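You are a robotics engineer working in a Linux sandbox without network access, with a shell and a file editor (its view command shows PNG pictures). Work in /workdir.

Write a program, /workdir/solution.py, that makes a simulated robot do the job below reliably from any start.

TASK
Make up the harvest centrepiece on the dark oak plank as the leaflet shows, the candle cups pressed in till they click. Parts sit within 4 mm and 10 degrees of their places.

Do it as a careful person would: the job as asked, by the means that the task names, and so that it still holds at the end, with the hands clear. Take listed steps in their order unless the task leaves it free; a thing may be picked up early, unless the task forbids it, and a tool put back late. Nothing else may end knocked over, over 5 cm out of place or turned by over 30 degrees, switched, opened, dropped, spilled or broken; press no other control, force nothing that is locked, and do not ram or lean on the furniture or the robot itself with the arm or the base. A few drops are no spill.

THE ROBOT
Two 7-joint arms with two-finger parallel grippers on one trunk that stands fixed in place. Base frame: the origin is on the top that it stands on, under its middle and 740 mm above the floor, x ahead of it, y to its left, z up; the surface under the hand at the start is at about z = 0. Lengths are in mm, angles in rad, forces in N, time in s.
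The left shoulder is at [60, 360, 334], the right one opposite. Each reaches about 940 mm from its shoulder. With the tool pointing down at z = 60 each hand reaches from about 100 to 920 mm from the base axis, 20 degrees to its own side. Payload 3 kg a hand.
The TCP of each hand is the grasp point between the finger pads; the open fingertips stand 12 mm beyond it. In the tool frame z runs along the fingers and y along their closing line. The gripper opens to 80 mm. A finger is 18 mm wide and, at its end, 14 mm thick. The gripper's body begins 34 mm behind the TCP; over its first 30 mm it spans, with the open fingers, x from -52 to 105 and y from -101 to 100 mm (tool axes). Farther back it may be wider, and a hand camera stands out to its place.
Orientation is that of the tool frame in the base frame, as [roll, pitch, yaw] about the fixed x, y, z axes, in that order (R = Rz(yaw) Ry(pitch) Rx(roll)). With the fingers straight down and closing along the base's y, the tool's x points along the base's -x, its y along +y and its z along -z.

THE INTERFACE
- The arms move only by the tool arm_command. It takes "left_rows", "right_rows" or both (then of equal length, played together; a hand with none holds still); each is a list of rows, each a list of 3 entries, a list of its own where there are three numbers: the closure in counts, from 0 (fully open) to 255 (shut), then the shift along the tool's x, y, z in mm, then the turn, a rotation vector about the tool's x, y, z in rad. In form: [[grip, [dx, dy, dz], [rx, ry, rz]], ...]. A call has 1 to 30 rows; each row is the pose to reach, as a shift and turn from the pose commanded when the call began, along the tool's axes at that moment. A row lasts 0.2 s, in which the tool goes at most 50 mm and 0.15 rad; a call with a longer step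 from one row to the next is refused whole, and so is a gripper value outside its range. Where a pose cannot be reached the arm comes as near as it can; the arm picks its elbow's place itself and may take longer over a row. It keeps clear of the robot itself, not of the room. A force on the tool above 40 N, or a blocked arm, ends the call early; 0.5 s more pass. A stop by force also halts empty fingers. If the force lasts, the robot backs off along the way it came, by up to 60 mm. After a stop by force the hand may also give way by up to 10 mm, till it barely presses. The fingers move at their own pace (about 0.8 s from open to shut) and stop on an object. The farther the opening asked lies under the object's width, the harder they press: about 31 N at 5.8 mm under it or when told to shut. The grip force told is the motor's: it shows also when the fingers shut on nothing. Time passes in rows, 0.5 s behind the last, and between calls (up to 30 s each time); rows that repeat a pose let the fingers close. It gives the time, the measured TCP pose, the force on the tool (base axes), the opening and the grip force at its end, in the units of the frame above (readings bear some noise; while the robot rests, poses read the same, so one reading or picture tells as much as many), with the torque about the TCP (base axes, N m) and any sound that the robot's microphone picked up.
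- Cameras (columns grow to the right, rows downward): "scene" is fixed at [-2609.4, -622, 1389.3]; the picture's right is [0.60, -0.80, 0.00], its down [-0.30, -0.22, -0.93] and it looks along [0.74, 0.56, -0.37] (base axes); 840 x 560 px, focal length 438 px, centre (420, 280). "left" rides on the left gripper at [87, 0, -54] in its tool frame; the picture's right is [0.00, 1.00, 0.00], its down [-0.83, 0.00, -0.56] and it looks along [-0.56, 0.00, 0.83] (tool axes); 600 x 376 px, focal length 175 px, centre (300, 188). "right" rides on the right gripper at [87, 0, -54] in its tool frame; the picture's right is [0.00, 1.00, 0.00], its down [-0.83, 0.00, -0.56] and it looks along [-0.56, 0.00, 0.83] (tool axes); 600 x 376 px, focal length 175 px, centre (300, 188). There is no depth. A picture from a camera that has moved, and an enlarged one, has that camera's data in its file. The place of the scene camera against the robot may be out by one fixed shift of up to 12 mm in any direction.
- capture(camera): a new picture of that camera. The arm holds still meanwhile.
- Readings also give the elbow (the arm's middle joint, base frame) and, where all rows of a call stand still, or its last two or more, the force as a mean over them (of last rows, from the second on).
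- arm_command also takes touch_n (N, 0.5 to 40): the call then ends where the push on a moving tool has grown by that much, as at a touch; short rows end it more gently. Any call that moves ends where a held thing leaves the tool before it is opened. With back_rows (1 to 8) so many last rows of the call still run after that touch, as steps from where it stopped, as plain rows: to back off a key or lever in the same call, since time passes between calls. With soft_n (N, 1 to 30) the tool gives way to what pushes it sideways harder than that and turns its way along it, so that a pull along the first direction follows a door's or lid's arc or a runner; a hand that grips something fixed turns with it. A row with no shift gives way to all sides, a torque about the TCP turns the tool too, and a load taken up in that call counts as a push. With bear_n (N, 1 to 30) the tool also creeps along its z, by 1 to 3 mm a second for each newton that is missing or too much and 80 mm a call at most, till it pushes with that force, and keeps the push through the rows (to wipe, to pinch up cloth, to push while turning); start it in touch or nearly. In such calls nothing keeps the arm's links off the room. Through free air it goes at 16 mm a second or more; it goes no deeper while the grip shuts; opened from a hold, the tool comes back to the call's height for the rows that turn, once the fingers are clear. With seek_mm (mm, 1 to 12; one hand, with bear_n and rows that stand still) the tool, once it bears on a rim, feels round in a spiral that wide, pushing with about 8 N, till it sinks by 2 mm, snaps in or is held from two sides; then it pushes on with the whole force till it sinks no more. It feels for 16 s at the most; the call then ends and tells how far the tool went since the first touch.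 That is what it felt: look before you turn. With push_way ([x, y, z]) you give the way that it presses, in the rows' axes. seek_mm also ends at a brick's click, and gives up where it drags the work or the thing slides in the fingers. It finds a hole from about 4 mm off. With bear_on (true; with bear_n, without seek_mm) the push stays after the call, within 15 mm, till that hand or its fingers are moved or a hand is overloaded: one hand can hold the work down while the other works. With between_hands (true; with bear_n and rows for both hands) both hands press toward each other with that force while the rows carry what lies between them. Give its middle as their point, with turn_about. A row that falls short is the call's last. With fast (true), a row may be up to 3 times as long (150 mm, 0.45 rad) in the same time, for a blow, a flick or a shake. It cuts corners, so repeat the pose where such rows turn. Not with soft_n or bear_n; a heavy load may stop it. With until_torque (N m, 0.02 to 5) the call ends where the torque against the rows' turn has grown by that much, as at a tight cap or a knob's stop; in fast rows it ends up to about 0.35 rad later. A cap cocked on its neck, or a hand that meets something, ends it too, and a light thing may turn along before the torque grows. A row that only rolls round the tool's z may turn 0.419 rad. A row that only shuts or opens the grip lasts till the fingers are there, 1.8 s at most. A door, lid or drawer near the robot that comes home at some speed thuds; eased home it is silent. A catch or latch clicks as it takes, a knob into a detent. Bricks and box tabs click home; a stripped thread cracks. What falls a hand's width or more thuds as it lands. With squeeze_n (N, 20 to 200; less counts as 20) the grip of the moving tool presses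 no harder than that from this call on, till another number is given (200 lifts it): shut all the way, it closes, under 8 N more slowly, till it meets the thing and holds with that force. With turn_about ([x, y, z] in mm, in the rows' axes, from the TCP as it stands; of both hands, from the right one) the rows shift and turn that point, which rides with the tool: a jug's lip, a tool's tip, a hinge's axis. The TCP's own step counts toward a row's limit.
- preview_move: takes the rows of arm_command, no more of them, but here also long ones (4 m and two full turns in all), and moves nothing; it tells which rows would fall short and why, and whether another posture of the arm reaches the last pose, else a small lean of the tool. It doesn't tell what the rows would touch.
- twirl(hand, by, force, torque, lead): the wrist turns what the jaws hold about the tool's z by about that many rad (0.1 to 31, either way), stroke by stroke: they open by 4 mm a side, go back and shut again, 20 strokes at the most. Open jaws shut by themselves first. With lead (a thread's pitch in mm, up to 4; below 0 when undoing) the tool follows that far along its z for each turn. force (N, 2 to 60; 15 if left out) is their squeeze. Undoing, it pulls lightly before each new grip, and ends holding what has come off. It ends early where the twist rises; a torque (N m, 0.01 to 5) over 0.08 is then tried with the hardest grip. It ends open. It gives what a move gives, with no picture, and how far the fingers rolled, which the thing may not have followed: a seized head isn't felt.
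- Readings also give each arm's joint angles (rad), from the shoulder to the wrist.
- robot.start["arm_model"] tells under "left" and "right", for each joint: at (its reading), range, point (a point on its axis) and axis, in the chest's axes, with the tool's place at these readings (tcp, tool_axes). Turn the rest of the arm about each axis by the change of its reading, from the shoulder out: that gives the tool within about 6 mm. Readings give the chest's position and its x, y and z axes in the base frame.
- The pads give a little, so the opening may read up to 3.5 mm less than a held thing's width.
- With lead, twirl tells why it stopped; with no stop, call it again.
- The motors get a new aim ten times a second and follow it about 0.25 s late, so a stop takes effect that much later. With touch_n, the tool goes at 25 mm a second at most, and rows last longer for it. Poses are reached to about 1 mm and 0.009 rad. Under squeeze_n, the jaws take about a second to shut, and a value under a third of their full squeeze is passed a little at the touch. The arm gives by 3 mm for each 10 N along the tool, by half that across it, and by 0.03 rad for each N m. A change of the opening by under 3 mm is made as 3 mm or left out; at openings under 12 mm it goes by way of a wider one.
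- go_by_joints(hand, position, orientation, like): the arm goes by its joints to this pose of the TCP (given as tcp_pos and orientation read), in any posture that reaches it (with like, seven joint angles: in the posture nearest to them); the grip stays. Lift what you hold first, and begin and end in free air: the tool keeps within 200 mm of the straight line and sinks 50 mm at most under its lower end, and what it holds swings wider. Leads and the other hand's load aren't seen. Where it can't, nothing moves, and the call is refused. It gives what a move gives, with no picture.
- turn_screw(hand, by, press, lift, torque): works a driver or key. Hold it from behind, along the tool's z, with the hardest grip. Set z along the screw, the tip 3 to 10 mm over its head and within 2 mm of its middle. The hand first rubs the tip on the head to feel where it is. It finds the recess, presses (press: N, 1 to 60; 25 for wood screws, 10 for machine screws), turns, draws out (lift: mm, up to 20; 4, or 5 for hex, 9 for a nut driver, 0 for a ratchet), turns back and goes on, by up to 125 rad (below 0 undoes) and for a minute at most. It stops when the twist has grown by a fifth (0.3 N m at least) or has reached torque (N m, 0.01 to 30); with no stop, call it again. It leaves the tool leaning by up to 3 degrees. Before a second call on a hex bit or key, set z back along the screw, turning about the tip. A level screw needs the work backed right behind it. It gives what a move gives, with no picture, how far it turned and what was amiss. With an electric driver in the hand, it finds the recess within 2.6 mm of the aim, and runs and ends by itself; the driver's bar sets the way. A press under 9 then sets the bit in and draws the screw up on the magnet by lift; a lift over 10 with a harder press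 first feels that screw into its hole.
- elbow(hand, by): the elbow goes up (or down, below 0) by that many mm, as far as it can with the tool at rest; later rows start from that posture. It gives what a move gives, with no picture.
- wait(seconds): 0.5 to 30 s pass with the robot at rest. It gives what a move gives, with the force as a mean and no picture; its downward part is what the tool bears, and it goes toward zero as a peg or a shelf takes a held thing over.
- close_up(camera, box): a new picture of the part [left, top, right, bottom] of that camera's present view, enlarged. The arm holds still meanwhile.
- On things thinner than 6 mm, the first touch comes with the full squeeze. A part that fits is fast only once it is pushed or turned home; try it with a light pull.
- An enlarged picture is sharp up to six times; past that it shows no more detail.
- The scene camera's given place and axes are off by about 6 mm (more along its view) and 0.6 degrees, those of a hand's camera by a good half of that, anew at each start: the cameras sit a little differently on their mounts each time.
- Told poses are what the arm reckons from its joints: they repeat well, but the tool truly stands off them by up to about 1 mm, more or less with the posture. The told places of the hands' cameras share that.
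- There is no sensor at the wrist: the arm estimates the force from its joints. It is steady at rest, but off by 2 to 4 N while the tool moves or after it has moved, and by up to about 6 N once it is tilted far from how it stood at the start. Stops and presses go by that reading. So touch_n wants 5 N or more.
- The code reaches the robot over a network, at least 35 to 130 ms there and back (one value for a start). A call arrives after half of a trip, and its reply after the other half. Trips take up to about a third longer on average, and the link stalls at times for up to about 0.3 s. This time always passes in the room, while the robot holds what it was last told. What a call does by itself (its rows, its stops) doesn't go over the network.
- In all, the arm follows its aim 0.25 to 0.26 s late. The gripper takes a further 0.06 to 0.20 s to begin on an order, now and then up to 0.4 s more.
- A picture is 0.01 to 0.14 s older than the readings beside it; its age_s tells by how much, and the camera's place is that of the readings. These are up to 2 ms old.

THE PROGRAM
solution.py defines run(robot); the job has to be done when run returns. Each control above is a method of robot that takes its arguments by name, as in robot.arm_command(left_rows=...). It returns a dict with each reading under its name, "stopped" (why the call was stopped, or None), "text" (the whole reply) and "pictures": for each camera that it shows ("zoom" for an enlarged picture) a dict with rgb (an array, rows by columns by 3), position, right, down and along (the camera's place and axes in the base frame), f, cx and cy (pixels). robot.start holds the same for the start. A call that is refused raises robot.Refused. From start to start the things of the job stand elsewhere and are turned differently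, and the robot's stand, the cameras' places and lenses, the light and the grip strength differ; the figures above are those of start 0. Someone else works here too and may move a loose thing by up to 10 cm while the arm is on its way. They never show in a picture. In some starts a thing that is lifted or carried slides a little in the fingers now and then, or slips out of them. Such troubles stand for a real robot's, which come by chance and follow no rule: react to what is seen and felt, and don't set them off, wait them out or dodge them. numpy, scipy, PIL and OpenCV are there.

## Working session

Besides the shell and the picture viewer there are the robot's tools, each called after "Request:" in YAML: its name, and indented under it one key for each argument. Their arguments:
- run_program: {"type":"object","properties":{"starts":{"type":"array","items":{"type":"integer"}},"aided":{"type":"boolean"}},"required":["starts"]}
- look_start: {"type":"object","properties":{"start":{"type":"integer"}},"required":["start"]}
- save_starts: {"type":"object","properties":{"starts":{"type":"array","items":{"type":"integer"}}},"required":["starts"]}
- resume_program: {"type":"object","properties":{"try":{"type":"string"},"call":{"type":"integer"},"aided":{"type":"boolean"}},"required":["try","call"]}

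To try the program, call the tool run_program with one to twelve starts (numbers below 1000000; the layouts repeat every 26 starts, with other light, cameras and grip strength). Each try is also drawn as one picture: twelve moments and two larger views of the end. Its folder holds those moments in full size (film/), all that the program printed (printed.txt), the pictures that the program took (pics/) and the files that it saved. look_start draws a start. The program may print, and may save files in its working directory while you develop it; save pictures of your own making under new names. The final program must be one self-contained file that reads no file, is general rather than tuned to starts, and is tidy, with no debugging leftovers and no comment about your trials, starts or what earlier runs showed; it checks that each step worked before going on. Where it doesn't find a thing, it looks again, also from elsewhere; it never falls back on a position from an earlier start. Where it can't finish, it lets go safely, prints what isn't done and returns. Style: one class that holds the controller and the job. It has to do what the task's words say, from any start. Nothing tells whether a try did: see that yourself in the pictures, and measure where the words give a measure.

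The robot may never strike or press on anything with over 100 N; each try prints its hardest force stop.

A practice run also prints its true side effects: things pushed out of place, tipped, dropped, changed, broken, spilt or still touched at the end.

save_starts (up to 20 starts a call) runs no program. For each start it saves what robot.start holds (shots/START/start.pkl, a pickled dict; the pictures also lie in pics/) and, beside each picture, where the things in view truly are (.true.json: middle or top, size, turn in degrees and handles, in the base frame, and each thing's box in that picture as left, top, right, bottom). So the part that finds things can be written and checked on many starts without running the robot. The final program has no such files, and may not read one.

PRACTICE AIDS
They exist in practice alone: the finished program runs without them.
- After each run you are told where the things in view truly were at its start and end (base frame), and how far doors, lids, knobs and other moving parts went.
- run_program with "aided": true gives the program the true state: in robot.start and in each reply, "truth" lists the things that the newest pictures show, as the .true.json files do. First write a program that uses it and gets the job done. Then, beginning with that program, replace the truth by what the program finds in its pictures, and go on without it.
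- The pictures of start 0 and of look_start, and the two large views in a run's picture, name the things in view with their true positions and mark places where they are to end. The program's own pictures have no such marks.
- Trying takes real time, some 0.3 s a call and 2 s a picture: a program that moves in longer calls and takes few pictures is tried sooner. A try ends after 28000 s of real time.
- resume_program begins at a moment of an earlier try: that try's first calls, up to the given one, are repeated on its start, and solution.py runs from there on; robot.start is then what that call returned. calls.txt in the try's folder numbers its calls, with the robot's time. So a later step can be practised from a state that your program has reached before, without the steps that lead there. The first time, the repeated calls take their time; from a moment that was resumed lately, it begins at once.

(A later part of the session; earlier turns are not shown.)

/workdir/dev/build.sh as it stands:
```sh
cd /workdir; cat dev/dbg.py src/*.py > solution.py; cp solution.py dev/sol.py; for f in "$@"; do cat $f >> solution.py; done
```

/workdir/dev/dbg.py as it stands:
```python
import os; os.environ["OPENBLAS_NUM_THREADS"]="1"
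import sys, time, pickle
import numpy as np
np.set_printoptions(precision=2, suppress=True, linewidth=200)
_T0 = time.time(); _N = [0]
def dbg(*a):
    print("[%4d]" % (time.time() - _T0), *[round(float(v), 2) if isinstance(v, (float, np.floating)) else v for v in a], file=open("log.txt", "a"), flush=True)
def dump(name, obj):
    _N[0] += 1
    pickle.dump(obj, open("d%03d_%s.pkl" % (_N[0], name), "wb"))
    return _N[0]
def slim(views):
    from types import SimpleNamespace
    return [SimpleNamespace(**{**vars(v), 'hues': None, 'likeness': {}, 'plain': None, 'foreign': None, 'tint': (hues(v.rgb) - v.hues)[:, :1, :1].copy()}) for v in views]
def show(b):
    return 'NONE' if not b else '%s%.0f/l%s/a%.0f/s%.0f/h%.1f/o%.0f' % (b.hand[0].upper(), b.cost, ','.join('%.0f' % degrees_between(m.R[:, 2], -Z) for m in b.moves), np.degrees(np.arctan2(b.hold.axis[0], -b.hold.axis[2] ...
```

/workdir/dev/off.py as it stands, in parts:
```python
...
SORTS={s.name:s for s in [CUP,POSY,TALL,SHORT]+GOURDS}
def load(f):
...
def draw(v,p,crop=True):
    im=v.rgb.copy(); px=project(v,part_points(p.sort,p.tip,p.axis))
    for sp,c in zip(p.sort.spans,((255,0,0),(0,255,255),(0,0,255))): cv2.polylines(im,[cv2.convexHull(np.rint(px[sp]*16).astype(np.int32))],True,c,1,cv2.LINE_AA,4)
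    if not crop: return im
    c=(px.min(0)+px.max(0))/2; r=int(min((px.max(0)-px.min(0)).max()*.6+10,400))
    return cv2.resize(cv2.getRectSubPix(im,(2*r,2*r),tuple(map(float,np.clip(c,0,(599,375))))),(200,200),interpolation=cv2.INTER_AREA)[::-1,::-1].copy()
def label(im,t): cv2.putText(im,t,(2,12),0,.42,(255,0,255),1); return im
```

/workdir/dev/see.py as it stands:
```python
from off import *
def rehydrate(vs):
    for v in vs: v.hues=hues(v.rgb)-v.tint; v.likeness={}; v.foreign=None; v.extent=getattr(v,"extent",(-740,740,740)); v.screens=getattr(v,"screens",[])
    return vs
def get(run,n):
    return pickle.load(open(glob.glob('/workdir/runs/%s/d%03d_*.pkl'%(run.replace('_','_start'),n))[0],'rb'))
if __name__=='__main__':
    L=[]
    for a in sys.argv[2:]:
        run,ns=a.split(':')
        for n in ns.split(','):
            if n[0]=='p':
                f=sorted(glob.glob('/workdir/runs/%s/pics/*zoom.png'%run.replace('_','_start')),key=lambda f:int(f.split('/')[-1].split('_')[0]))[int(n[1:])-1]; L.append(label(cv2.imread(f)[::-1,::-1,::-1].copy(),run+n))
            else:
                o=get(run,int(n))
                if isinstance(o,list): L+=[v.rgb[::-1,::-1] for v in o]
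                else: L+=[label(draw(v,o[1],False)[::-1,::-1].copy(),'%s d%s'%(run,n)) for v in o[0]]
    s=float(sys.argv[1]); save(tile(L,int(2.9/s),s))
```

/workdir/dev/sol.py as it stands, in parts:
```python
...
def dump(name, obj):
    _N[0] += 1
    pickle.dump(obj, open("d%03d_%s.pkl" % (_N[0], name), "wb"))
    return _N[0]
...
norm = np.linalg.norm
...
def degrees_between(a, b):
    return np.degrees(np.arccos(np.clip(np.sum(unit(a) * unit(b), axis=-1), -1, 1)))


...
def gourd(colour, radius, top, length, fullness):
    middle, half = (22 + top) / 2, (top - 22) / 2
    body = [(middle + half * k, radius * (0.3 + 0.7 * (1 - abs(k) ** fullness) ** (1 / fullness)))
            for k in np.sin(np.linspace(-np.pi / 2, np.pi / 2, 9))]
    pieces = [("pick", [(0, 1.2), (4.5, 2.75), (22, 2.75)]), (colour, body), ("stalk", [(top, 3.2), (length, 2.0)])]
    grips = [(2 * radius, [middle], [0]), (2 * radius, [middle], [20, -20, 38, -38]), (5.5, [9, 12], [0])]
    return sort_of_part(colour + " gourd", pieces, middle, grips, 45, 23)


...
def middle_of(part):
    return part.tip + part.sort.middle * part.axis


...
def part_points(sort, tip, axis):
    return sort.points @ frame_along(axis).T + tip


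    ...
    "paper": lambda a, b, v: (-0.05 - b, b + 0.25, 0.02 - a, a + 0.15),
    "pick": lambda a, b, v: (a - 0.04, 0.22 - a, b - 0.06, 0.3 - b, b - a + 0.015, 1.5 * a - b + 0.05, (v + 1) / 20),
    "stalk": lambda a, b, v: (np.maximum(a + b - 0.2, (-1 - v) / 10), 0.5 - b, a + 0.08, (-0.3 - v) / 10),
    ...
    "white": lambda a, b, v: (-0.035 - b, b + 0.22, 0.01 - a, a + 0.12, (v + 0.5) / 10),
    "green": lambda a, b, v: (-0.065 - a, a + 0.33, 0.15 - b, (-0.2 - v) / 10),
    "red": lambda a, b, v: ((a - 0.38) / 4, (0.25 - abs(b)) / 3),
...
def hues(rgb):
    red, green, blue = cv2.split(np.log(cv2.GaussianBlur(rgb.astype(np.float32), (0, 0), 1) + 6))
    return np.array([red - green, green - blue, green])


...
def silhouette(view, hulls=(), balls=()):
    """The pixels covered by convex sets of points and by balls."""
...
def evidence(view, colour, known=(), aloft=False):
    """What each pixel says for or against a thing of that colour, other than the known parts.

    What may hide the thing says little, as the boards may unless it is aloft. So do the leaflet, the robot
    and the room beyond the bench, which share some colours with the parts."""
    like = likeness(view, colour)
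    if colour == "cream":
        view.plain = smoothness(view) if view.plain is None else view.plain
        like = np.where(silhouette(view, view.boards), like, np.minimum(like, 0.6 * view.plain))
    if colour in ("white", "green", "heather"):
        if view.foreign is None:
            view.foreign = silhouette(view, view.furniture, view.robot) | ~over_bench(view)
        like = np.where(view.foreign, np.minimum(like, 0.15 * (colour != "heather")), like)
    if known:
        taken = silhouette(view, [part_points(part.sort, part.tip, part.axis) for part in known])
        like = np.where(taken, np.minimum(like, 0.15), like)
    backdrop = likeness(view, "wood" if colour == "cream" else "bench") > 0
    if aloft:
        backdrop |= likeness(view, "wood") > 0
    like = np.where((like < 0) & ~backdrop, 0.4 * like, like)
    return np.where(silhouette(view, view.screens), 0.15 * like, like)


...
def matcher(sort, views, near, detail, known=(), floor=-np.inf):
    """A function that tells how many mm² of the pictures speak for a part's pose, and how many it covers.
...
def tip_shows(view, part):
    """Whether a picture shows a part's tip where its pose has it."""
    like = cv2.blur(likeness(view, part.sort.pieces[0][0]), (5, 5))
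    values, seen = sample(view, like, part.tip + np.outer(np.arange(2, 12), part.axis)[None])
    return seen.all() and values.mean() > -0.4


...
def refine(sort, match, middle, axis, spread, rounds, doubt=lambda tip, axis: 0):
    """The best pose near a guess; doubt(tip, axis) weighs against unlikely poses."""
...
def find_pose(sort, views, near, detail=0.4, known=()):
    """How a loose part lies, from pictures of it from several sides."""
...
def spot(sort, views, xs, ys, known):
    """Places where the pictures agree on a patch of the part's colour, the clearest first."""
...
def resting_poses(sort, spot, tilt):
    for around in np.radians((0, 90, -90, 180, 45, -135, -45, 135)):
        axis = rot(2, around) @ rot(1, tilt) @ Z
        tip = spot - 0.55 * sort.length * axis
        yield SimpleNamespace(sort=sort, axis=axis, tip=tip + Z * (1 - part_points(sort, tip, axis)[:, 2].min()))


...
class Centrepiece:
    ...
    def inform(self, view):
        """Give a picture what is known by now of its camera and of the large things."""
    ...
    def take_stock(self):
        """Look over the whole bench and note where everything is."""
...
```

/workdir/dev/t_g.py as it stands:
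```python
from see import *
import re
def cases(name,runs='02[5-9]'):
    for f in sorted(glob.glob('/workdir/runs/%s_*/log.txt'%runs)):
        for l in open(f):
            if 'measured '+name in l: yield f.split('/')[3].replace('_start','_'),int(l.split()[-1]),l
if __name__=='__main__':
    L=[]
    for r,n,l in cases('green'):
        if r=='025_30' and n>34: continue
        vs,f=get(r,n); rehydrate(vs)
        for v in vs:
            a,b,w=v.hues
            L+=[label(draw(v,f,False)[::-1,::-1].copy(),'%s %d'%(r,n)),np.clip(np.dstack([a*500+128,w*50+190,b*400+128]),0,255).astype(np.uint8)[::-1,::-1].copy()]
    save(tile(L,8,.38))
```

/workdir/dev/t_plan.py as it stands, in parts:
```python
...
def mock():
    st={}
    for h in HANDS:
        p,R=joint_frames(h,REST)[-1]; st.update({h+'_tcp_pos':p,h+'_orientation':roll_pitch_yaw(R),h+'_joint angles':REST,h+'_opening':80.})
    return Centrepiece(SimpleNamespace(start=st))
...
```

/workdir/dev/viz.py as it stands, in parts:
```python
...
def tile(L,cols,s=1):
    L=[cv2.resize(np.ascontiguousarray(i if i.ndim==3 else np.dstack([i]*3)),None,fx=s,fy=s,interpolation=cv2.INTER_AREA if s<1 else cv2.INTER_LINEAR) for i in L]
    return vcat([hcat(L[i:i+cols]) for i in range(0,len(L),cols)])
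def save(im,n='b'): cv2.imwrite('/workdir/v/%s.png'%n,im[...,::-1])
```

View /workdir/v/b.png

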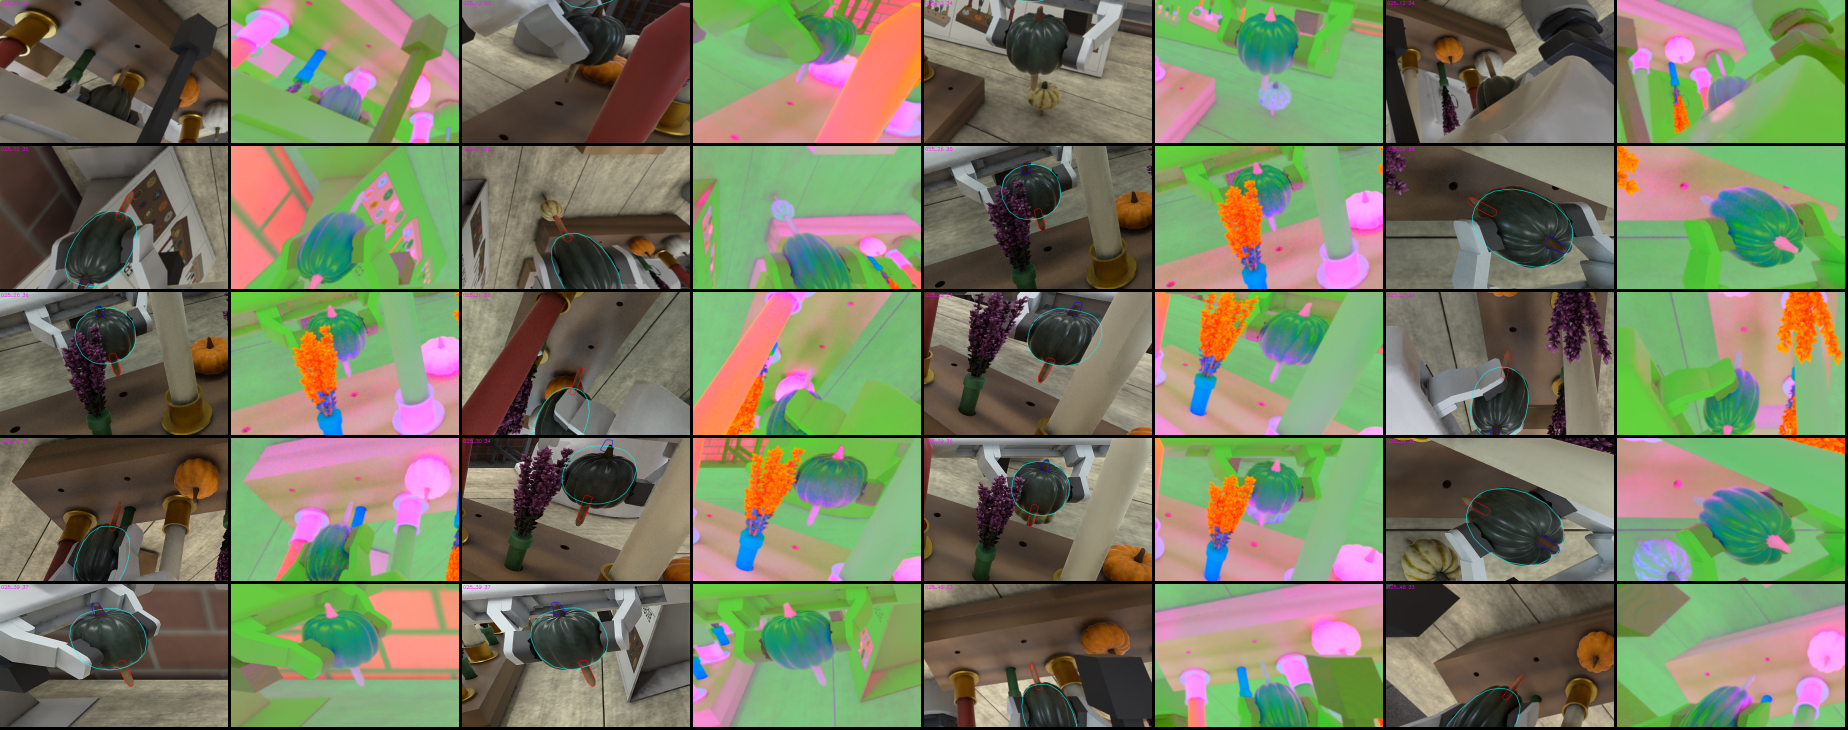

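```bash
cd /workdir/dev && cat > t_g2.py <<'EOF'
from t_g import *
def plot(P,Q,i,j,rx,ry):
    im=np.zeros((400,400,3),np.float32)
    for D,ch in ((P,1),(Q,0)):
        h=np.histogram2d(D[j],D[i],400,[ry,rx])[0]; h=cv2.GaussianBlur(h,(0,0),1); im[...,ch]=np.log1p(h/h.sum()*1e6)/7*255
    im=np.clip(im,0,255).astype(np.uint8)[::-1].copy()
    for t in np.linspace(*rx,9): x=int((t-rx[0])/(rx[1]-rx[0])*400); cv2.line(im,(x,0),(x,400),(80,80,160)); cv2.putText(im,'%.2g'%t,(x,395),0,.35,(255,255,255))
    for t in np.linspace(*ry,9): y=400-int((t-ry[0])/(ry[1]-ry[0])*400); cv2.line(im,(0,y),(400,y),(80,80,160)); cv2.putText(im,'%.2g'%t,(0,y),0,.35,(255,255,255))
    return im
def gather(C,k,er):
    P=[];Q=[]
    for r,n in C:
        vs,f=get(r,n); rehydrate(vs)
        for v in vs:
            pts=part_points(f.sort,f.tip,f.axis); m=silhouette(v,[pts[f.sort.spans[k]]]).astype(np.uint8)
            occ=silhouette(v,list(v.fingers)+v.screens) if k else silhouette(v,[pts[f.sort.spans[1]]])
            P.append(v.hues[:,(cv2.erode(m,np.ones((er,er)))>0)&~occ]); Q.append(v.hues[:,(cv2.dilate(m,np.ones((101,101)))>0)&(cv2.dilate(m,np.ones((15,15)))==0)])
    return np.hstack(P),np.hstack(Q)
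L=[]
C=[('025_12',35),('025_26',35),('025_28',34),('025_30',35),('025_30',36),('025_30',34),('025_39',36),('025_39',37),('025_48',33)]
P,Q=gather(C,1,21); L+=[plot(P,Q,0,1,(-.4,.4),(-.4,.4)),plot(P,Q,0,2,(-.4,.4),(-3,1))]
P[0]-=.6*np.maximum(P[1],0);Q[0]-=.6*np.maximum(Q[1],0); L+=[plot(P,Q,0,2,(-.4,.4),(-3,1))]
C=[(r,n) for nm in ('white','orange','striped') for r,n,l in cases(nm) if float(l.split(']')[2].split()[0])<5]+C
P,Q=gather(C,0,7); L+=[plot(P,Q,0,1,(-.4,.4),(-.4,.4)),plot(P,Q,1,2,(-.4,.4),(-3,1))]
cv2.imwrite('/workdir/v/b.png',np.hstack(L)[...,::-1])
EOF
python3 t_g2.py
```

```text
(no output)
```

View /workdir/v/b.png

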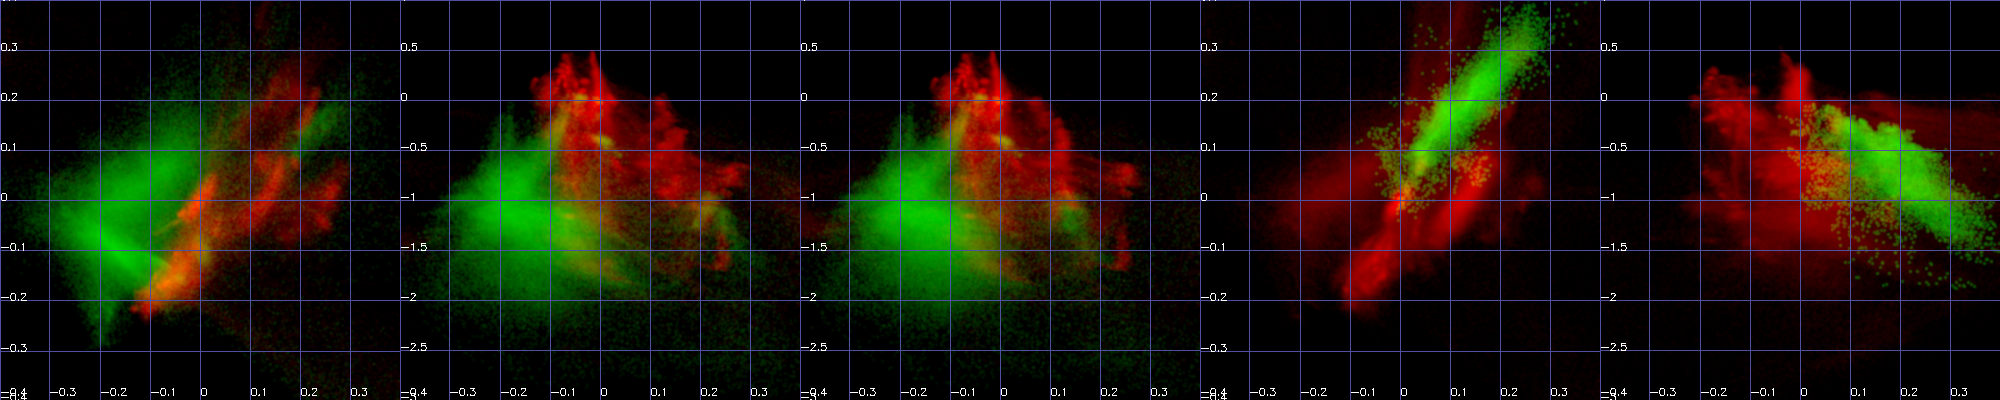

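```bash
cd /workdir && cat > /tmp/e.py <<'EOF'
import sys; sys.path.insert(0,'/workdir/dev'); from ed import *
sub('''"pick": lambda a, b, v: (a - 0.04, 0.22 - a, b - 0.06, 0.3 - b, b - a + 0.015, 1.5 * a - b + 0.05, (v + 1) / 20),''',
'''"pick": lambda a, b, v: (a - 0.04, 0.29 - a, b - 0.06, 0.38 - b, b - 1.1 * a + 0.015, 1.5 * a - b + 0.05,
                             (v + 0.65 + 2.5 * b) / 20),''')
sub('''(-0.065 - a, a + 0.33, 0.15 - b, (-0.2 - v) / 10)''','''(0.5 * b - 0.06 - a, a + 0.33, 0.25 - b, (-0.2 - v - 3 * np.maximum(b, 0)) / 10)''')
sub(''', [20, -20, 38, -38]), (5.5, [9, 12], [0])]''',''', [20, -20, 38, -38])]''')
sub('''tip + Z * (1 - part_points(sort, tip, axis)[:, 2].min()))''','''tip + Z * (1 + spot[2] - lowest))''')
sub('''        tip = spot - 0.55 * sort.length * axis
''','''        tip = spot - 0.55 * sort.length * axis
        lowest = part_points(sort, tip, axis)[:, 2].min()
''')
sub('''    if colour in ("white", "green", "heather"):''','''    if colour in ("white", "heather") or colour == "green" and not aloft:''')
EOF
python3 /tmp/e.py && sh dev/build.sh && cd dev && cat > t_g3.py <<'EOF'
from t_g import *
from multiprocessing import Pool
def one(c):
    r,n,l=c; vs,f=get(r,n); rehydrate(vs); sort=SORTS[f.sort.name]; f.sort=sort
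    if norm(np.array(l.split('[')[2].split(']')[0].split(),float))>20: return None
    part=f
    def doubt(tip,axis): return 0.3*norm(tip-part.tip)+.3*degrees_between(axis,part.axis)
    rough, fine = (matcher(sort, vs, middle_of(part), detail) for detail in (0.9, 0.25))
    g=max((refine(sort,rough,middle_of(part),part.axis,s,10,doubt) for s in (2,6)),key=lambda p:p.score); g=refine(sort,fine,middle_of(g),g.axis,.8,14,doubt)
    print(r,n,g.tip-f.tip,round(degrees_between(g.axis,f.axis),1),'tilt %.1f -> %.1f fit %.2f -> %.2f'%(degrees_between(Z,f.axis),degrees_between(Z,g.axis),f.fit,g.fit),[bool(tip_shows(v,g)) for v in vs])
    return [label(draw(v,g),'%s %d'%(r,n)) for v in vs]
if __name__=='__main__':
    R=Pool(2).map(one,[c for nm in sys.argv[1:] for c in cases(nm)]); save(tile(sum([r for r in R if r],[]),10,.9))
EOF
python3 t_g3.py green white
```

```text
025_12 35 [-0.14  0.15 -0.42] 0.7 tilt 0.5 -> 0.9 fit 0.27 -> 0.66 [True, True]
025_30 34 [-0.21  0.18 -2.15] 0.9 tilt 6.7 -> 6.6 fit 0.04 -> 0.35 [True, True]
025_30 35 [-0.32  0.24 -0.83] 1.1 tilt 1.4 -> 2.5 fit -0.01 -> 0.18 [True, True]
025_30 36 [ 0.05 -0.12 -1.06] 0.8 tilt 4.6 -> 3.9 fit 0.26 -> 0.43 [True, True]
025_12 27 [-0.24  0.26  0.26] 0.7 tilt 2.3 -> 3.0 fit 0.34 -> 0.34 [True, True]
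025_26 28 [-0.09  0.06 -0.05] 0.1 tilt 2.4 -> 2.2 fit 0.34 -> 0.35 [True, True]
025_28 27 [ 0.04  0.05 -0.04] 0.1 tilt 0.4 -> 0.5 fit 0.36 -> 0.37 [True, True]
025_48 26 [-0.15  0.02 -0.02] 0.2 tilt 4.2 -> 4.0 fit 0.28 -> 0.28 [True, True]
025_26 35 [ 1.62 -0.19  0.22] 1.4 tilt 2.5 -> 1.2 fit 0.39 -> 0.48 [True, True]
025_26 36 [ 0.4  -0.02  0.27] 1.2 tilt 1.9 -> 0.8 fit 0.07 -> 0.18 [True, True]
025_28 34 [-0.01 -0.05  0.08] 0.6 tilt 1.1 -> 1.6 fit 0.17 -> 0.42 [True, True]
025_39 36 [0.36 0.02 0.13] 0.1 tilt 3.6 -> 3.6 fit 0.51 -> 0.62 [True, True]
025_39 37 [ 0.03  0.19 -0.26] 0.5 tilt 1.8 -> 2.1 fit 0.33 -> 0.63 [True, True]
025_48 33 [-0.1  -0.03 -0.43] 0.7 tilt 2.4 -> 2.0 fit 0.50 -> 0.56 [True, True]
025_30 27 [-0.03 -0.04  0.01] 0.4 tilt 1.3 -> 1.4 fit 0.51 -> 0.51 [True, True]
025_31 27 [-0.03  0.32  0.06] 0.4 tilt 3.0 -> 3.1 fit 0.52 -> 0.51 [True, True]
025_39 29 [ 0.01 -0.03 -0.11] 0.1 tilt 0.5 -> 0.6 fit 0.13 -> 0.15 [True, True]
```

View /workdir/v/b.png

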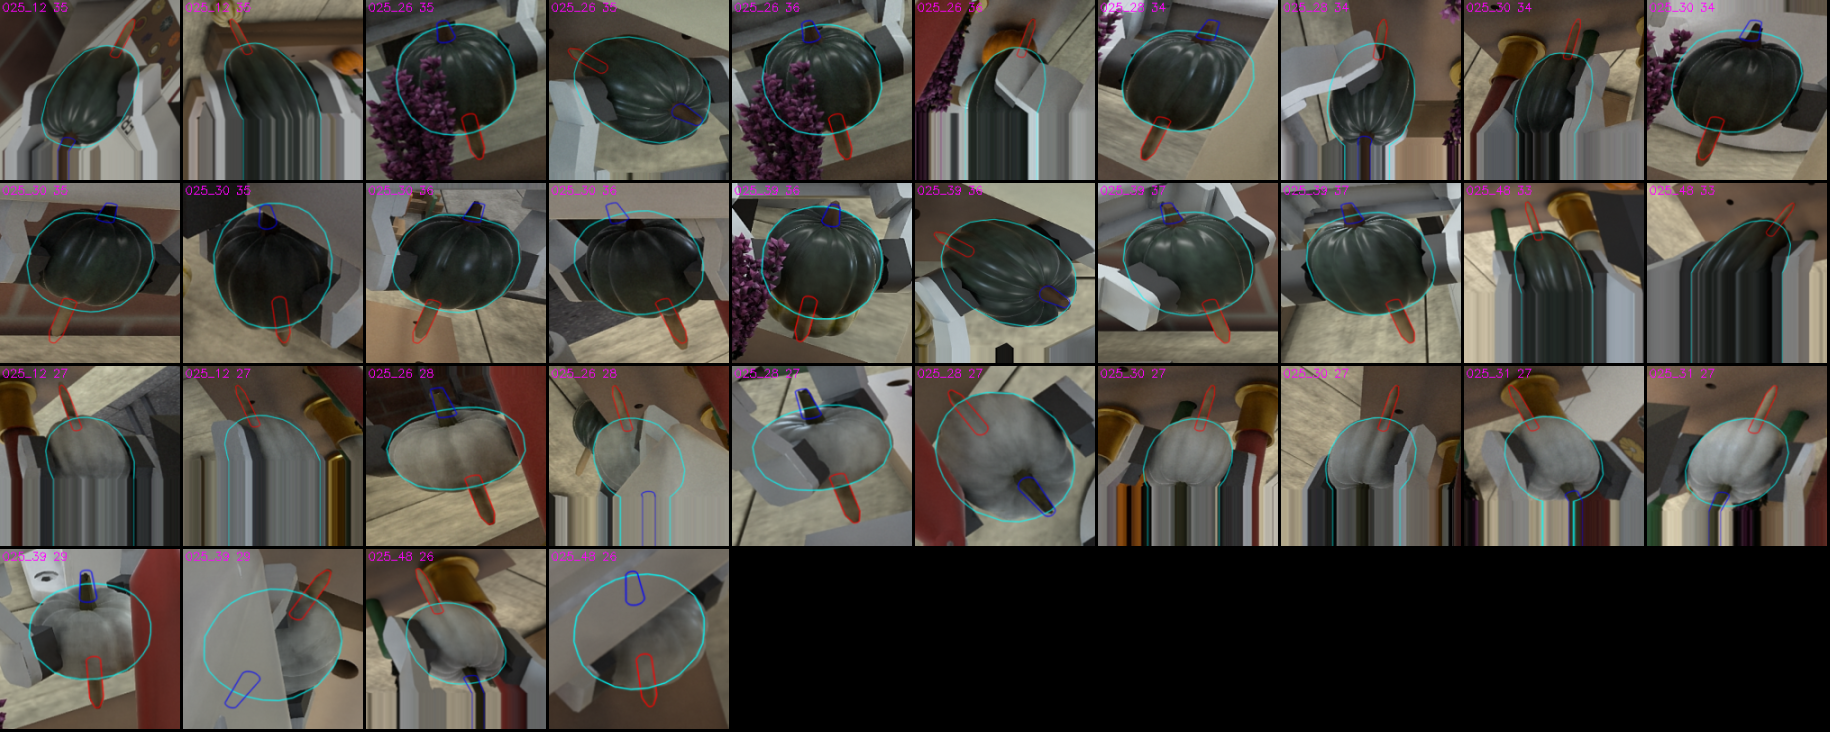

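```bash
cd /workdir/dev && cat > t_ex.py <<'EOF'
from see import *
from multiprocessing import Pool
def cases(name,runs,key='examine '):
    for f in sorted(glob.glob('/workdir/runs/%s_*/log.txt'%runs)):
        for l in open(f):
            if key+name in l: yield f.split('/')[3].replace('_start','_'),int(l.split()[-1]),l
def one(c):
    r,n,l=c; vs,f=get(r,n); rehydrate(vs); sort=SORTS[f.sort.name]; f.sort=sort
    g=find_pose(sort,vs,middle_of(f)+(2,-2,1))
    d=norm(middle_of(g)-middle_of(f)); a=degrees_between(g.axis,f.axis)
    if d>1.2 or a>4 or g.fit<.45: print(r,n,sort.name,middle_of(g)-middle_of(f),round(a,1),'tilt %.1f -> %.1f fit %.2f -> %.2f'%(degrees_between(Z,f.axis),degrees_between(Z,g.axis),f.fit,g.fit),flush=True)
    return f.fit,g.fit
if __name__=='__main__':
    for nm in sys.argv[2:]:
        R=np.array(Pool(2).map(one,list(cases(nm,sys.argv[1])))); print(nm,len(R),R.mean(0),R.min(0))
EOF
cat > t_sv.py <<'EOF'
from see import *
import sol
from t_plan import mock
from multiprocessing import Pool
def mounts(r):
    m={}
    for f in sorted(glob.glob('/workdir/runs/%s/d*_[eh]*.pkl'%r.replace('_','_start'))):
        for v in pickle.load(open(f,'rb'))[0]:
            p,R=v.told; m.setdefault(v.hand,np.concatenate([R.T@(v.p-p),Rotation.from_matrix(R.T@v.R).as_rotvec()]))
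        if len(m)==2: return m
def stock(r,n=1):
    c=mock(); c.mount=mounts(r); vs=rehydrate(get(r,n)); c.survey=lambda:[c.inform(v) for v in vs]; c.take_stock(); return c
def one(r):
    c=stock(r); pickle.dump((c.boards,c.leaflet,c.extent,[(p.sort.name,p.tip,p.axis) for p in c.loose]),open('world_%s.pkl'%r,'wb'))
    return r+' %d '%len(c.loose)+' '.join('%s%s%.0f/%.2f'%(p.sort.name[:3],middle_of(p).round().astype(int),degrees_between(p.axis,Z),p.fit) for p in c.loose if p.sort.family=='gourd')
if __name__=='__main__':
    for o in Pool(2).map(one,[d.split('/')[-1].replace('_start','_') for d in sorted(glob.glob('/workdir/runs/%s_*'%sys.argv[1]))]): print(o)
EOF
time python3 t_ex.py 025 green white orange striped; time python3 t_sv.py 025
```

```text
green 22 [0.7  0.71] [0.6  0.61]
025_12 24 white gourd [0.73 5.45 0.41] 150.7 tilt 109.3 -> 51.9 fit 0.00 -> 0.00
white 24 [0.76 0.76] [0. 0.]
orange 7 [0.89 0.89] [0.84 0.86]
striped 6 [0.88 0.88] [0.87 0.87]
025_12 12 ora[ 154 -157   35]1/0.75 str[368  25  38]2/0.95 gre[253 -73  24]55/0.60 whi[ 331 -392   37]4/0.88
025_26 12 ora[ 456 -190   34]7/0.76 str[ 281 -610   37]5/0.93 gre[ 228 -129   22]132/0.54 whi[ 206 -530   36]7/0.83
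025_27 12 ora[ 213 -278   34]3/0.74 str[ 429 -250   37]1/0.93 gre[ 305 -570   22]149/0.51 whi[ 438 -446   36]5/0.87
025_28 12 ora[187 215  35]1/0.74 str[ 327 -300   37]1/0.90 gre[178 -67  23]146/0.72 whi[ 200 -252   36]6/0.80
025_30 12 ora[376 -36  21]55/0.72 str[ 441 -317   36]2/0.92 gre[ 347 -415   23]142/0.67 whi[ 461 -196   34]2/0.79
025_31 12 ora[460 -79  34]11/0.72 str[ 184 -187   36]2/0.83 gre[153  13  24]147/0.48 whi[ 521 -275   35]10/0.85
025_36 12 ora[ 225 -365   32]22/0.76 str[ 435 -330   37]1/0.94 gre[ 638 -520   22]146/0.62 whi[ 286 -627   20]141/0.56
025_37 12 ora[426  27  34]1/0.77 str[444 -67  38]3/0.87 gre[ 498 -363   22]144/0.59 whi[ 162 -249   20]140/0.73
025_39 12 ora[ 433 -121   34]2/0.77 str[198  56  38]2/0.91 gre[471   7  23]147/0.67 whi[184 -38  36]5/0.86
025_48 12 ora[ 436 -440   34]14/0.76 str[ 273 -104   37]3/0.92 gre[ 420 -315   22]129/0.61 whi[ 308 -453   46]6/0.85
real	1m0.296s
user	1m47.364s
sys	0m1.240s

real	2m48.861s
user	4m31.026s
sys	0m2.398s
```

```bash
cd /workdir/dev && grep -h "NO ROUTE.* 20 " ../runs/025_*/log.txt | sed 's/  */ /g' | awk '{$1="";$2="";print}' | grep -- "-0.8 -0.6 0. 2.2 0. 1.55 -0.8 \]" | sort | uniq -c | sort -rn | head -20; grep -c "NO ROUTE" ../runs/025_*/log.txt; grep -c "REFUSED" ../runs/025_*/log.txt; grep -c "SWING" ../runs/025_*/log.txt; sh lg.sh 025_27 600 800 | tail -20
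```

```text
      1   ROUTE right 20 [ 2.39 0.36 -0.01 2.29 -1.07 1.24 -0.49] [-0.8 -0.6 0. 2.2 0. 1.55 -0.8 ]
      1   ROUTE right 20 [ 1.42 -0.17 0.98 2.66 -1.09 0.72 -0.88] [-0.8 -0.6 0. 2.2 0. 1.55 -0.8 ]
      1   ROUTE right 20 [ 1.16 0.3 -0.05 2.11 0.07 0.89 -3.13] [-0.8 -0.6 0. 2.2 0. 1.55 -0.8 ]
      1   ROUTE left 20 [ 1.75 0.47 0.94 2.59 -0.61 1.47 0.18] [-0.8 -0.6 0. 2.2 0. 1.55 -0.8 ]
      1   ROUTE left 20 [ 1.23 0.14 1.15 2.4 -0.62 1.4 -0.39] [-0.8 -0.6 0. 2.2 0. 1.55 -0.8 ]
      1   ROUTE left 20 [ 1.1 -0.49 0.41 2.79 0.01 1.2 -0.51] [-0.8 -0.6 0. 2.2 0. 1.55 -0.8 ]
      1   ROUTE left 20 [ 0.99 0.87 0.1 1.27 -0.04 1.96 0.05] [-0.8 -0.6 0. 2.2 0. 1.55 -0.8 ]
      1   ROUTE left 20 [ 0.89 -0.26 0.48 2.62 -0.27 1.18 -0.6 ] [-0.8 -0.6 0. 2.2 0. 1.55 -0.8 ]
      1   ROUTE left 20 [ 0.89 -0.23 0.3 2.78 0.12 1.09 -0.37] [-0.8 -0.6 0. 2.2 0. 1.55 -0.8 ]
      1   ROUTE left 20 [ 0.49 -0.74 1.94 2.45 0.27 1.48 -0.67] [-0.8 -0.6 0. 2.2 0. 1.55 -0.8 ]
      1   NO ROUTE left 20 [ 0.93 0.06 0.3 2.93 -2.35 0.94 -0.15] [-0.8 -0.6 0. 2.2 0. 1.55 -0.8 ]
      1   NO ROUTE left 20 [ 0.52 0.19 0.73 2.52 -0.26 0.22 0.07] [-0.8 -0.6 0. 2.2 0. 1.55 -0.8 ]
../runs/025_start12/log.txt:78
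../runs/025_start26/log.txt:19
../runs/025_start27/log.txt:15
../runs/025_start28/log.txt:24
../runs/025_start30/log.txt:9
../runs/025_start31/log.txt:25
../runs/025_start36/log.txt:71
../runs/025_start37/log.txt:199
../runs/025_start39/log.txt:26
../runs/025_start48/log.txt:71
../runs/025_start12/log.txt:0
../runs/025_start26/log.txt:0
../runs/025_start27/log.txt:0
../runs/025_start28/log.txt:0
../runs/025_start30/log.txt:0
../runs/025_start31/log.txt:12
../runs/025_start36/log.txt:0
../runs/025_start37/log.txt:1
../runs/025_start39/log.txt:0
../runs/025_start48/log.txt:0
../runs/025_start12/log.txt:7
../runs/025_start26/log.txt:2
../runs/025_start27/log.txt:1
../runs/025_start28/log.txt:0
../runs/025_start30/log.txt:5
../runs/025_start31/log.txt:2
../runs/025_start36/log.txt:1
../runs/025_start37/log.txt:5
../runs/025_start39/log.txt:2
../runs/025_start48/log.txt:2
measured candle cup [0.76 0.57 0.4] 2.14 fit 0.67 open 28.1 sep 53 5
shift right [-0. -0. -18.] TOUCH None [-0.7 -1.1 -0.9]
 push 11.5/1 11.5/5 11.0/6 9.0/6 7.3/7 6.4/10 5.8/14 5.3/16 4.8/18 4.0/19 1.1/17 0.3/17!
661 ===== candle cup 4 t 415.4 cpu 130.19
examine candle cup [397.25 380.02 28.81] [0.25 -1.13 0.63] tilt 0.7 fit 0.76 6
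direct 0 L2/l16,16/a-16/s0/h0.0/o18/w28
check 34 0.4 0.79
shut 27.7 26.8 [-0.03 0.06 -0.31] [1.32 -0.19 1.51]
over L2/l16/a-16/s0/h0.0/o12/w28 
measured candle cup [-0.08 0.38 0.56] 1.29 fit 0.63 open 27.7 sep 108 7
shift left [-0. -0. -18.] TOUCH None [1.6 -1. 2.8]
 push 11.2/2 11.2/4 10.8/7 8.6/6 6.7/6 6.1/7 5.7/8 5.2/11 4.6/12 2.4/13 1.2/13!
789 ===== heather posy 1 t 517.7 cpu 139.9
```

```bash
cd /workdir/dev && for s in 12 26 28 30 31 36 39 48; do echo == $s; grep -h "SWING\|REFUSED\|NO ROUTE.* 20 " ../runs/025_start$s/log.txt | sed 's/  */ /g' | cut -c1-170 | head -12; done
```

```text
== 12
[ 717] NO ROUTE right 20 [0.35 0.09 0.46 2.95 1.79 0.98 0.12] [ 2.57 0.67 -0.36 1.94 -0.58 1.33 -0.57]
[ 769] NO ROUTE right 20 [0.35 0.09 0.46 2.95 1.79 0.98 0.12] [ 2.6 0.56 -0.44 2. -0.61 1.35 -0.63]
[ 971] NO ROUTE right 20 [ 0.47 0.15 0.66 2.19 0.46 0.85 -1.8 ] [ 2.61 0.76 -0.56 1.71 -0.51 1.39 -0.82]
[ 992] NO ROUTE right 20 [ 0.47 0.15 0.66 2.19 0.46 0.85 -1.8 ] [ 2.57 0.52 -0.41 2.01 -0.63 1.38 -0.63]
[1308] SWING right None None [-0.48 1.48 1.33 2.11 -0.48 1.32 1.33] [ 0.02 -0.07 -0.02 0. 0.06 -0.03 -0.05]
[1309] SWING right None None [-0.32 1.46 1.46 1.83 -0.69 1.32 1.91] [ 0.01 -0.08 -0.05 0.01 0.08 -0.04 -0.05]
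[1310] SWING right None None [-0.27 1.48 1.57 1.8 -0.76 1.22 1.91] [ 0. -0.08 -0.04 0. 0.08 -0.04 -0.04]
[1578] NO ROUTE left 20 [ 1.23 0.14 1.15 2.4 -0.62 1.4 -0.39] [-0.8 -0.6 0. 2.2 0. 1.55 -0.8 ]
[1633] NO ROUTE left 20 [2.03 0.18 0.21 2.26 0.08 1.49 0.12] [0.87 0.31 0.03 2.16 0.32 1.68 0.24]
[1690] SWING left None None [ 2.61 -0.91 0.43 2.15 -1.31 2.25 -3.12] [-0.1 -0.04 0.03 0. 0.04 -0.07 -0.02]
[1989] SWING right None None [-2.05 -0.71 1.43 2.95 1.32 1.46 0.55] [ 0.03 0.08 -0.04 0.01 -0.03 -0.07 0.02]
[2053] NO ROUTE left 20 [-0.79 -0.6 -0.01 2.2 -0. 1.55 -0.8 ] [ 2.35 0.52 0.14 2.13 -0.16 1.55 -0.01]
== 26
[ 603] SWING right None None [-1.16 -0.44 1.13 2.18 0.33 1.62 -3.36] [ 0.1 0.08 -0.07 0. -0.06 -0.02 0.07]
[ 606] SWING right None None [-1.38 -0.3 1.45 2.34 0.31 1.31 -3.3 ] [ 0.06 0.1 -0.05 0. -0.09 -0.02 0.08]
[1413] NO ROUTE left 20 [ 0.2 0.45 0.58 1.89 -0.36 1.33 -3.23] [ 1.44 0.15 0.99 2.72 -0.69 1.38 -0.13]
[1841] NO ROUTE left 20 [ 1.16 1.13 -0.34 1.02 0.92 0.72 -1.12] [ 0.95 0.5 0.55 2.14 -1.43 1.42 -0.57]
[1904] NO ROUTE left 20 [ 1.16 1.13 -0.34 1.02 0.92 0.72 -1.12] [ 0.95 0.5 0.55 2.14 -1.43 1.42 -0.57]
[1979] NO ROUTE left 20 [ 1.16 1.13 -0.34 1.02 0.92 0.72 -1.12] [ 0.95 0.5 0.55 2.14 -1.43 1.42 -0.57]
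[2335] NO ROUTE left 20 [-0.8 -0.6 -0. 2.2 0. 1.55 -0.8 ] [-0.21 -0.8 1.62 2.97 -0.35 -0.35 -1.69]
== 28
[ 698] NO ROUTE left 20 [ 0.9 -0.18 0.35 2.69 0.1 0.62 -0.94] [-0.29 -0.78 2.04 2. 0.41 0.89 -1.56]
[ 757] NO ROUTE left 20 [0.68 0.56 0.61 2.07 0.07 0.73 1.17] [ 1.3 0.13 0.83 2.25 -0.61 0.92 -1.13]
[ 788] NO ROUTE left 20 [0.68 0.56 0.61 2.07 0.07 0.73 1.17] [ 0.12 -0.74 1.78 2.13 0.47 0.84 -2. ]
[ 854] NO ROUTE left 20 [0.68 0.56 0.61 2.07 0.07 0.73 1.17] [-0.1 -0.77 1.92 2.05 0.62 1.29 -0.63]
[ 912] NO ROUTE left 20 [0.68 0.56 0.61 2.07 0.07 0.73 1.17] [-0.02 -0.7 1.85 1.92 0.55 1.46 -0.51]
[1631] NO ROUTE right 20 [ 0.77 0.37 0.41 1.95 -0.19 0.86 -2.91] [ 0.06 -0.73 1.82 2.21 -0.13 0.63 -1.56]
[1828] NO ROUTE left 20 [ 0.72 0.26 0.48 2. 0.32 1.1 -2.12] [-0.31 -0.8 2.08 1.96 0.1 1.3 -0.94]
[1981] NO ROUTE right 20 [ 0.68 0.14 0.52 2.3 -0.1 0.73 -1.86] [-0.35 -0.77 2.16 1.93 0.06 1.32 -0.88]
== 30
[ 549] SWING left None None [-0.23 0.9 1.59 2.27 -1.08 1.61 1.88] [-0.01 -0.07 -0.02 0.01 0.05 -0.06 -0.03]
[ 550] SWING left None None [ 0.04 1.33 1.52 2.36 -1.43 1.37 1.85] [ 0.01 -0.08 -0.02 -0. 0.05 -0.06 -0.01]
[ 557] SWING left None None [ 0.03 1.23 1.58 2.35 -1.32 1.34 1.83] [-0. -0.07 -0.02 0. 0.04 -0.06 -0.02]
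[1247] SWING right None None [-0.37 -0.27 0.68 2.68 -0.89 2.5 -1.2 ] [ 0.85 0.07 -0.85 -0.04 0.03 0.15 0.17]
[1492] NO ROUTE right 20 [0.14 0.14 0.26 2.42 0.75 1.42 0.49] [-0.15 -0.78 1.98 2.14 -0.34 1.01 -1.06]
[1556] SWING left None None [-0.04 1.28 1.86 2.25 -1.33 2.01 -3.55] [-0.02 -0.07 -0.02 -0. 0.04 -0.05 -0.01]
== 31
[ 651] NO ROUTE right 20 [-0.79 -0.6 -0. 2.2 -0. 1.55 -0.79] [ 0.89 0.15 0.41 2.45 -0.92 0.2 1.11]
[ 779] NO ROUTE right 20 [-0.79 -0.6 -0.01 2.2 -0. 1.55 -0.79] [ 0.99 0.26 0.31 2.37 -0.83 0.22 -2.12]
[ 842] NO ROUTE right 20 [-0.79 -0.6 -0.01 2.2 -0. 1.55 -0.79] [ 0.21 0.17 1.01 2.67 -0.35 0.02 -3.17]
[ 915] NO ROUTE right 20 [-0.79 -0.6 -0.01 2.2 -0. 1.55 -0.79] [ 0.51 0.23 0.74 2.55 -0.33 0.06 -3.17]
[1256] NO ROUTE right 20 [-0.16 0.21 0.4 2.76 1.15 1.04 0.24] [ 0.05 -0.7 2.01 2.18 -0.32 1.18 -0.94]
[1298] SWING right None None [ 1.53 -0.84 -0.56 1.96 -0.1 2.46 1.56] [-0.1 0.05 0.04 0. -0. -0.01 -0.1 ]
[1303] SWING right None None [ 1.82 -0.92 -0.19 2.97 -0.62 1.22 1.98] [-0.08 0.01 0.07 0.01 0.05 -0.03 -0.04]
[1447] NO ROUTE right 20 [ 0.21 -0.32 0.41 2.84 1.21 1. 0.73] [ 0.06 0.09 1.26 2.54 -0.76 0.27 -2.18]
[1748] NO ROUTE left 20 [ 0.89 -0.26 0.48 2.62 -0.27 1.18 -0.6 ] [-0.8 -0.6 0. 2.2 0. 1.55 -0.8 ]
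[2317] REFUSED left it found no way there; nothing moved [ 1.46 -0.36 -1.51 2.87 -2.31 -0.16 0.81] [ 1.53 -0.37 -1.53 2.88 -2.35 -0.19 0.87]
[2317] REFUSED left it found no way there; nothing moved [ 1.46 -0.36 -1.51 2.87 -2.31 -0.16 0.81] [ 1.51 -0.37 -1.52 2.88 -2.33 -0.18 0.84]
[2318] REFUSED left it found no way there; nothing moved [ 1.46 -0.36 -1.51 2.87 -2.31 -0.16 0.81] [ 1.51 -0.37 -1.52 2.88 -2.33 -0.18 0.84]
== 36
[ 216] NO ROUTE right 20 [ 1.29 0.04 0.04 2.42 -0.01 0.69 -2.85] [ 0.1 -0.78 1.87 2.25 0.58 0.69 -2.06]
[ 302] NO ROUTE right 20 [ 0.21 -0.81 1.94 2.22 0.09 1.05 -1.11] [ 0.7 -0.11 0.32 2.63 0.25 0.97 0.3 ]
[ 319] NO ROUTE right 20 [ 0.21 -0.81 1.94 2.22 0.09 1.05 -1.11] [ 0.71 -0.14 0.45 2.86 -0.49 -0.02 0.61]
[ 363] NO ROUTE right 20 [ 0.21 -0.81 1.94 2.22 0.09 1.05 -1.11] [ 0.33 -0.25 0.32 2.66 0.51 1.43 0.36]
[ 401] NO ROUTE right 20 [ 0.21 -0.81 1.94 2.22 0.09 1.05 -1.11] [ 0.59 0.1 0.68 2.56 -0.12 0.51 -0.2 ]
[ 421] NO ROUTE right 20 [ 0.21 -0.81 1.94 2.22 0.09 1.05 -1.11] [-0.02 -0.11 1. 2.57 0.75 1.27 0.49]
[ 435] NO ROUTE right 20 [ 0.21 -0.81 1.94 2.22 0.09 1.05 -1.11] [ 1.29 -0.37 -0. 2.86 -0. 0.65 0.24]
[ 451] NO ROUTE right 20 [ 0.21 -0.81 1.94 2.22 0.09 1.05 -1.11] [0.75 0.15 0.31 2.55 0.75 1.04 0.49]
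[ 478] NO ROUTE right 20 [ 0.21 -0.81 1.94 2.22 0.09 1.05 -1.11] [ 0.46 -0.28 0.71 2.37 0.21 1.39 -0.01]
[ 504] NO ROUTE right 20 [ 0.21 -0.81 1.94 2.22 0.09 1.05 -1.11] [-0.43 0.63 1.61 2.69 -1. 0.77 0.98]
[ 628] NO ROUTE left 20 [ 0.53 -0.22 0.24 2.6 0.39 1.11 -2.62] [ 2.56 1.03 -0.59 1.45 -0.39 1.37 -0.88]
[1125] NO ROUTE left 20 [ 0.44 0.28 0.35 2.08 0.5 0.75 -1.68] [ 0.23 -0.77 2.13 2.2 -0.12 1.25 -0.82]
== 39
[ 247] NO ROUTE left 20 [ 0.18 -0.17 0.48 2.71 0.38 0.95 0.36] [ 1.68 -0.45 0.75 2.87 -0.05 1.61 -0.38]
[ 649] NO ROUTE right 20 [-0.8 -0.6 -0. 2.2 -0. 1.55 -0.8 ] [ 0.08 -0.6 0.67 2.78 -2.53 -0.48 -3.42]
[ 693] NO ROUTE right 20 [-0.8 -0.6 -0. 2.2 -0. 1.55 -0.8 ] [ 1.02 -0.4 0.28 2.87 -0.52 0.39 1.23]
[ 947] NO ROUTE left 20 [-0.79 -0.6 -0.01 2.2 -0.01 1.55 -0.79] [ 1.16 -0.35 0.11 2.97 2.58 -0.11 -2.37]
[1907] SWING right None None [-0.1 1.63 1.76 1.63 -1.23 1.55 -1.06] [-0.01 -0.09 -0.07 0. 0.09 -0.07 -0.02]
[1971] NO ROUTE right 20 [-0.11 1.54 1.69 1.63 -1.14 1.48 -1.09] [-0.11 -0.8 1.96 2.18 -0.61 0.59 -1.13]
[2105] SWING left None None [-0.71 1.38 1.64 2.07 -1.23 1.95 -2.8 ] [-0. -0.07 -0.03 0. 0.04 -0.06 -0.02]
[2134] NO ROUTE left 20 [-0.72 1.31 1.61 2.08 -1.19 1.9 -2.82] [ 1.13 -0.29 1.57 2.89 -0.69 1. -0.44]
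== 48
[ 393] NO ROUTE right 20 [ 0.29 0.17 -0.09 2.8 1.16 1.13 0.18] [ 2.59 0.79 -0.6 1.76 -0.5 1.29 -0.82]
[ 545] NO ROUTE right 20 [ 0.61 0.28 -0.08 2.6 1.43 1.08 0.3 ] [ 2.62 0.55 -0.3 2.14 -0.57 1.33 -0.44]
[ 572] NO ROUTE right 20 [ 0.61 0.28 -0.08 2.6 1.43 1.08 0.3 ] [ 2.6 0.56 -0.35 2.15 -1.03 1.05 -0.57]
[ 604] NO ROUTE right 20 [ 0.61 0.28 -0.08 2.6 1.43 1.08 0.3 ] [ 2.6 0.94 -0.57 1.58 -0.42 1.34 -0.82]
[ 643] NO ROUTE right 20 [ 0.61 0.28 -0.08 2.6 1.43 1.08 0.3 ] [ 2.59 0.89 -0.58 1.8 -0.48 1.18 -0.75]
[ 690] NO ROUTE right 20 [ 0.61 0.28 -0.08 2.6 1.43 1.08 0.3 ] [ 2.6 0.78 -0.58 1.72 -0.5 1.34 -0.82]
[ 729] NO ROUTE right 20 [ 0.61 0.28 -0.08 2.6 1.43 1.08 0.3 ] [ 2.52 0.52 -0.05 2. -0.55 1.55 -0.38]
[ 770] NO ROUTE right 20 [ 0.61 0.28 -0.08 2.6 1.43 1.08 0.3 ] [ 2.56 1. -0.46 1.24 -0.07 1.92 -0.51]
[ 831] NO ROUTE right 20 [ 0.61 0.28 -0.08 2.6 1.43 1.08 0.3 ] [ 2.59 0.59 -0.41 1.95 -0.6 1.38 -0.63]
[ 900] NO ROUTE right 20 [ 0.61 0.28 -0.08 2.6 1.43 1.08 0.3 ] [ 2.54 1.07 -0.49 1.18 -0.4 1.61 -0.88]
[1073] NO ROUTE right 20 [ 1.42 -0.17 0.98 2.66 -1.09 0.72 -0.88] [-0.8 -0.6 0. 2.2 0. 1.55 -0.8 ]
[1129] NO ROUTE right 20 [ 1.42 -0.17 0.98 2.66 -1.09 0.72 -0.88] [ 0.76 -0.22 0.48 2.77 0.43 0.93 0.36]
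```

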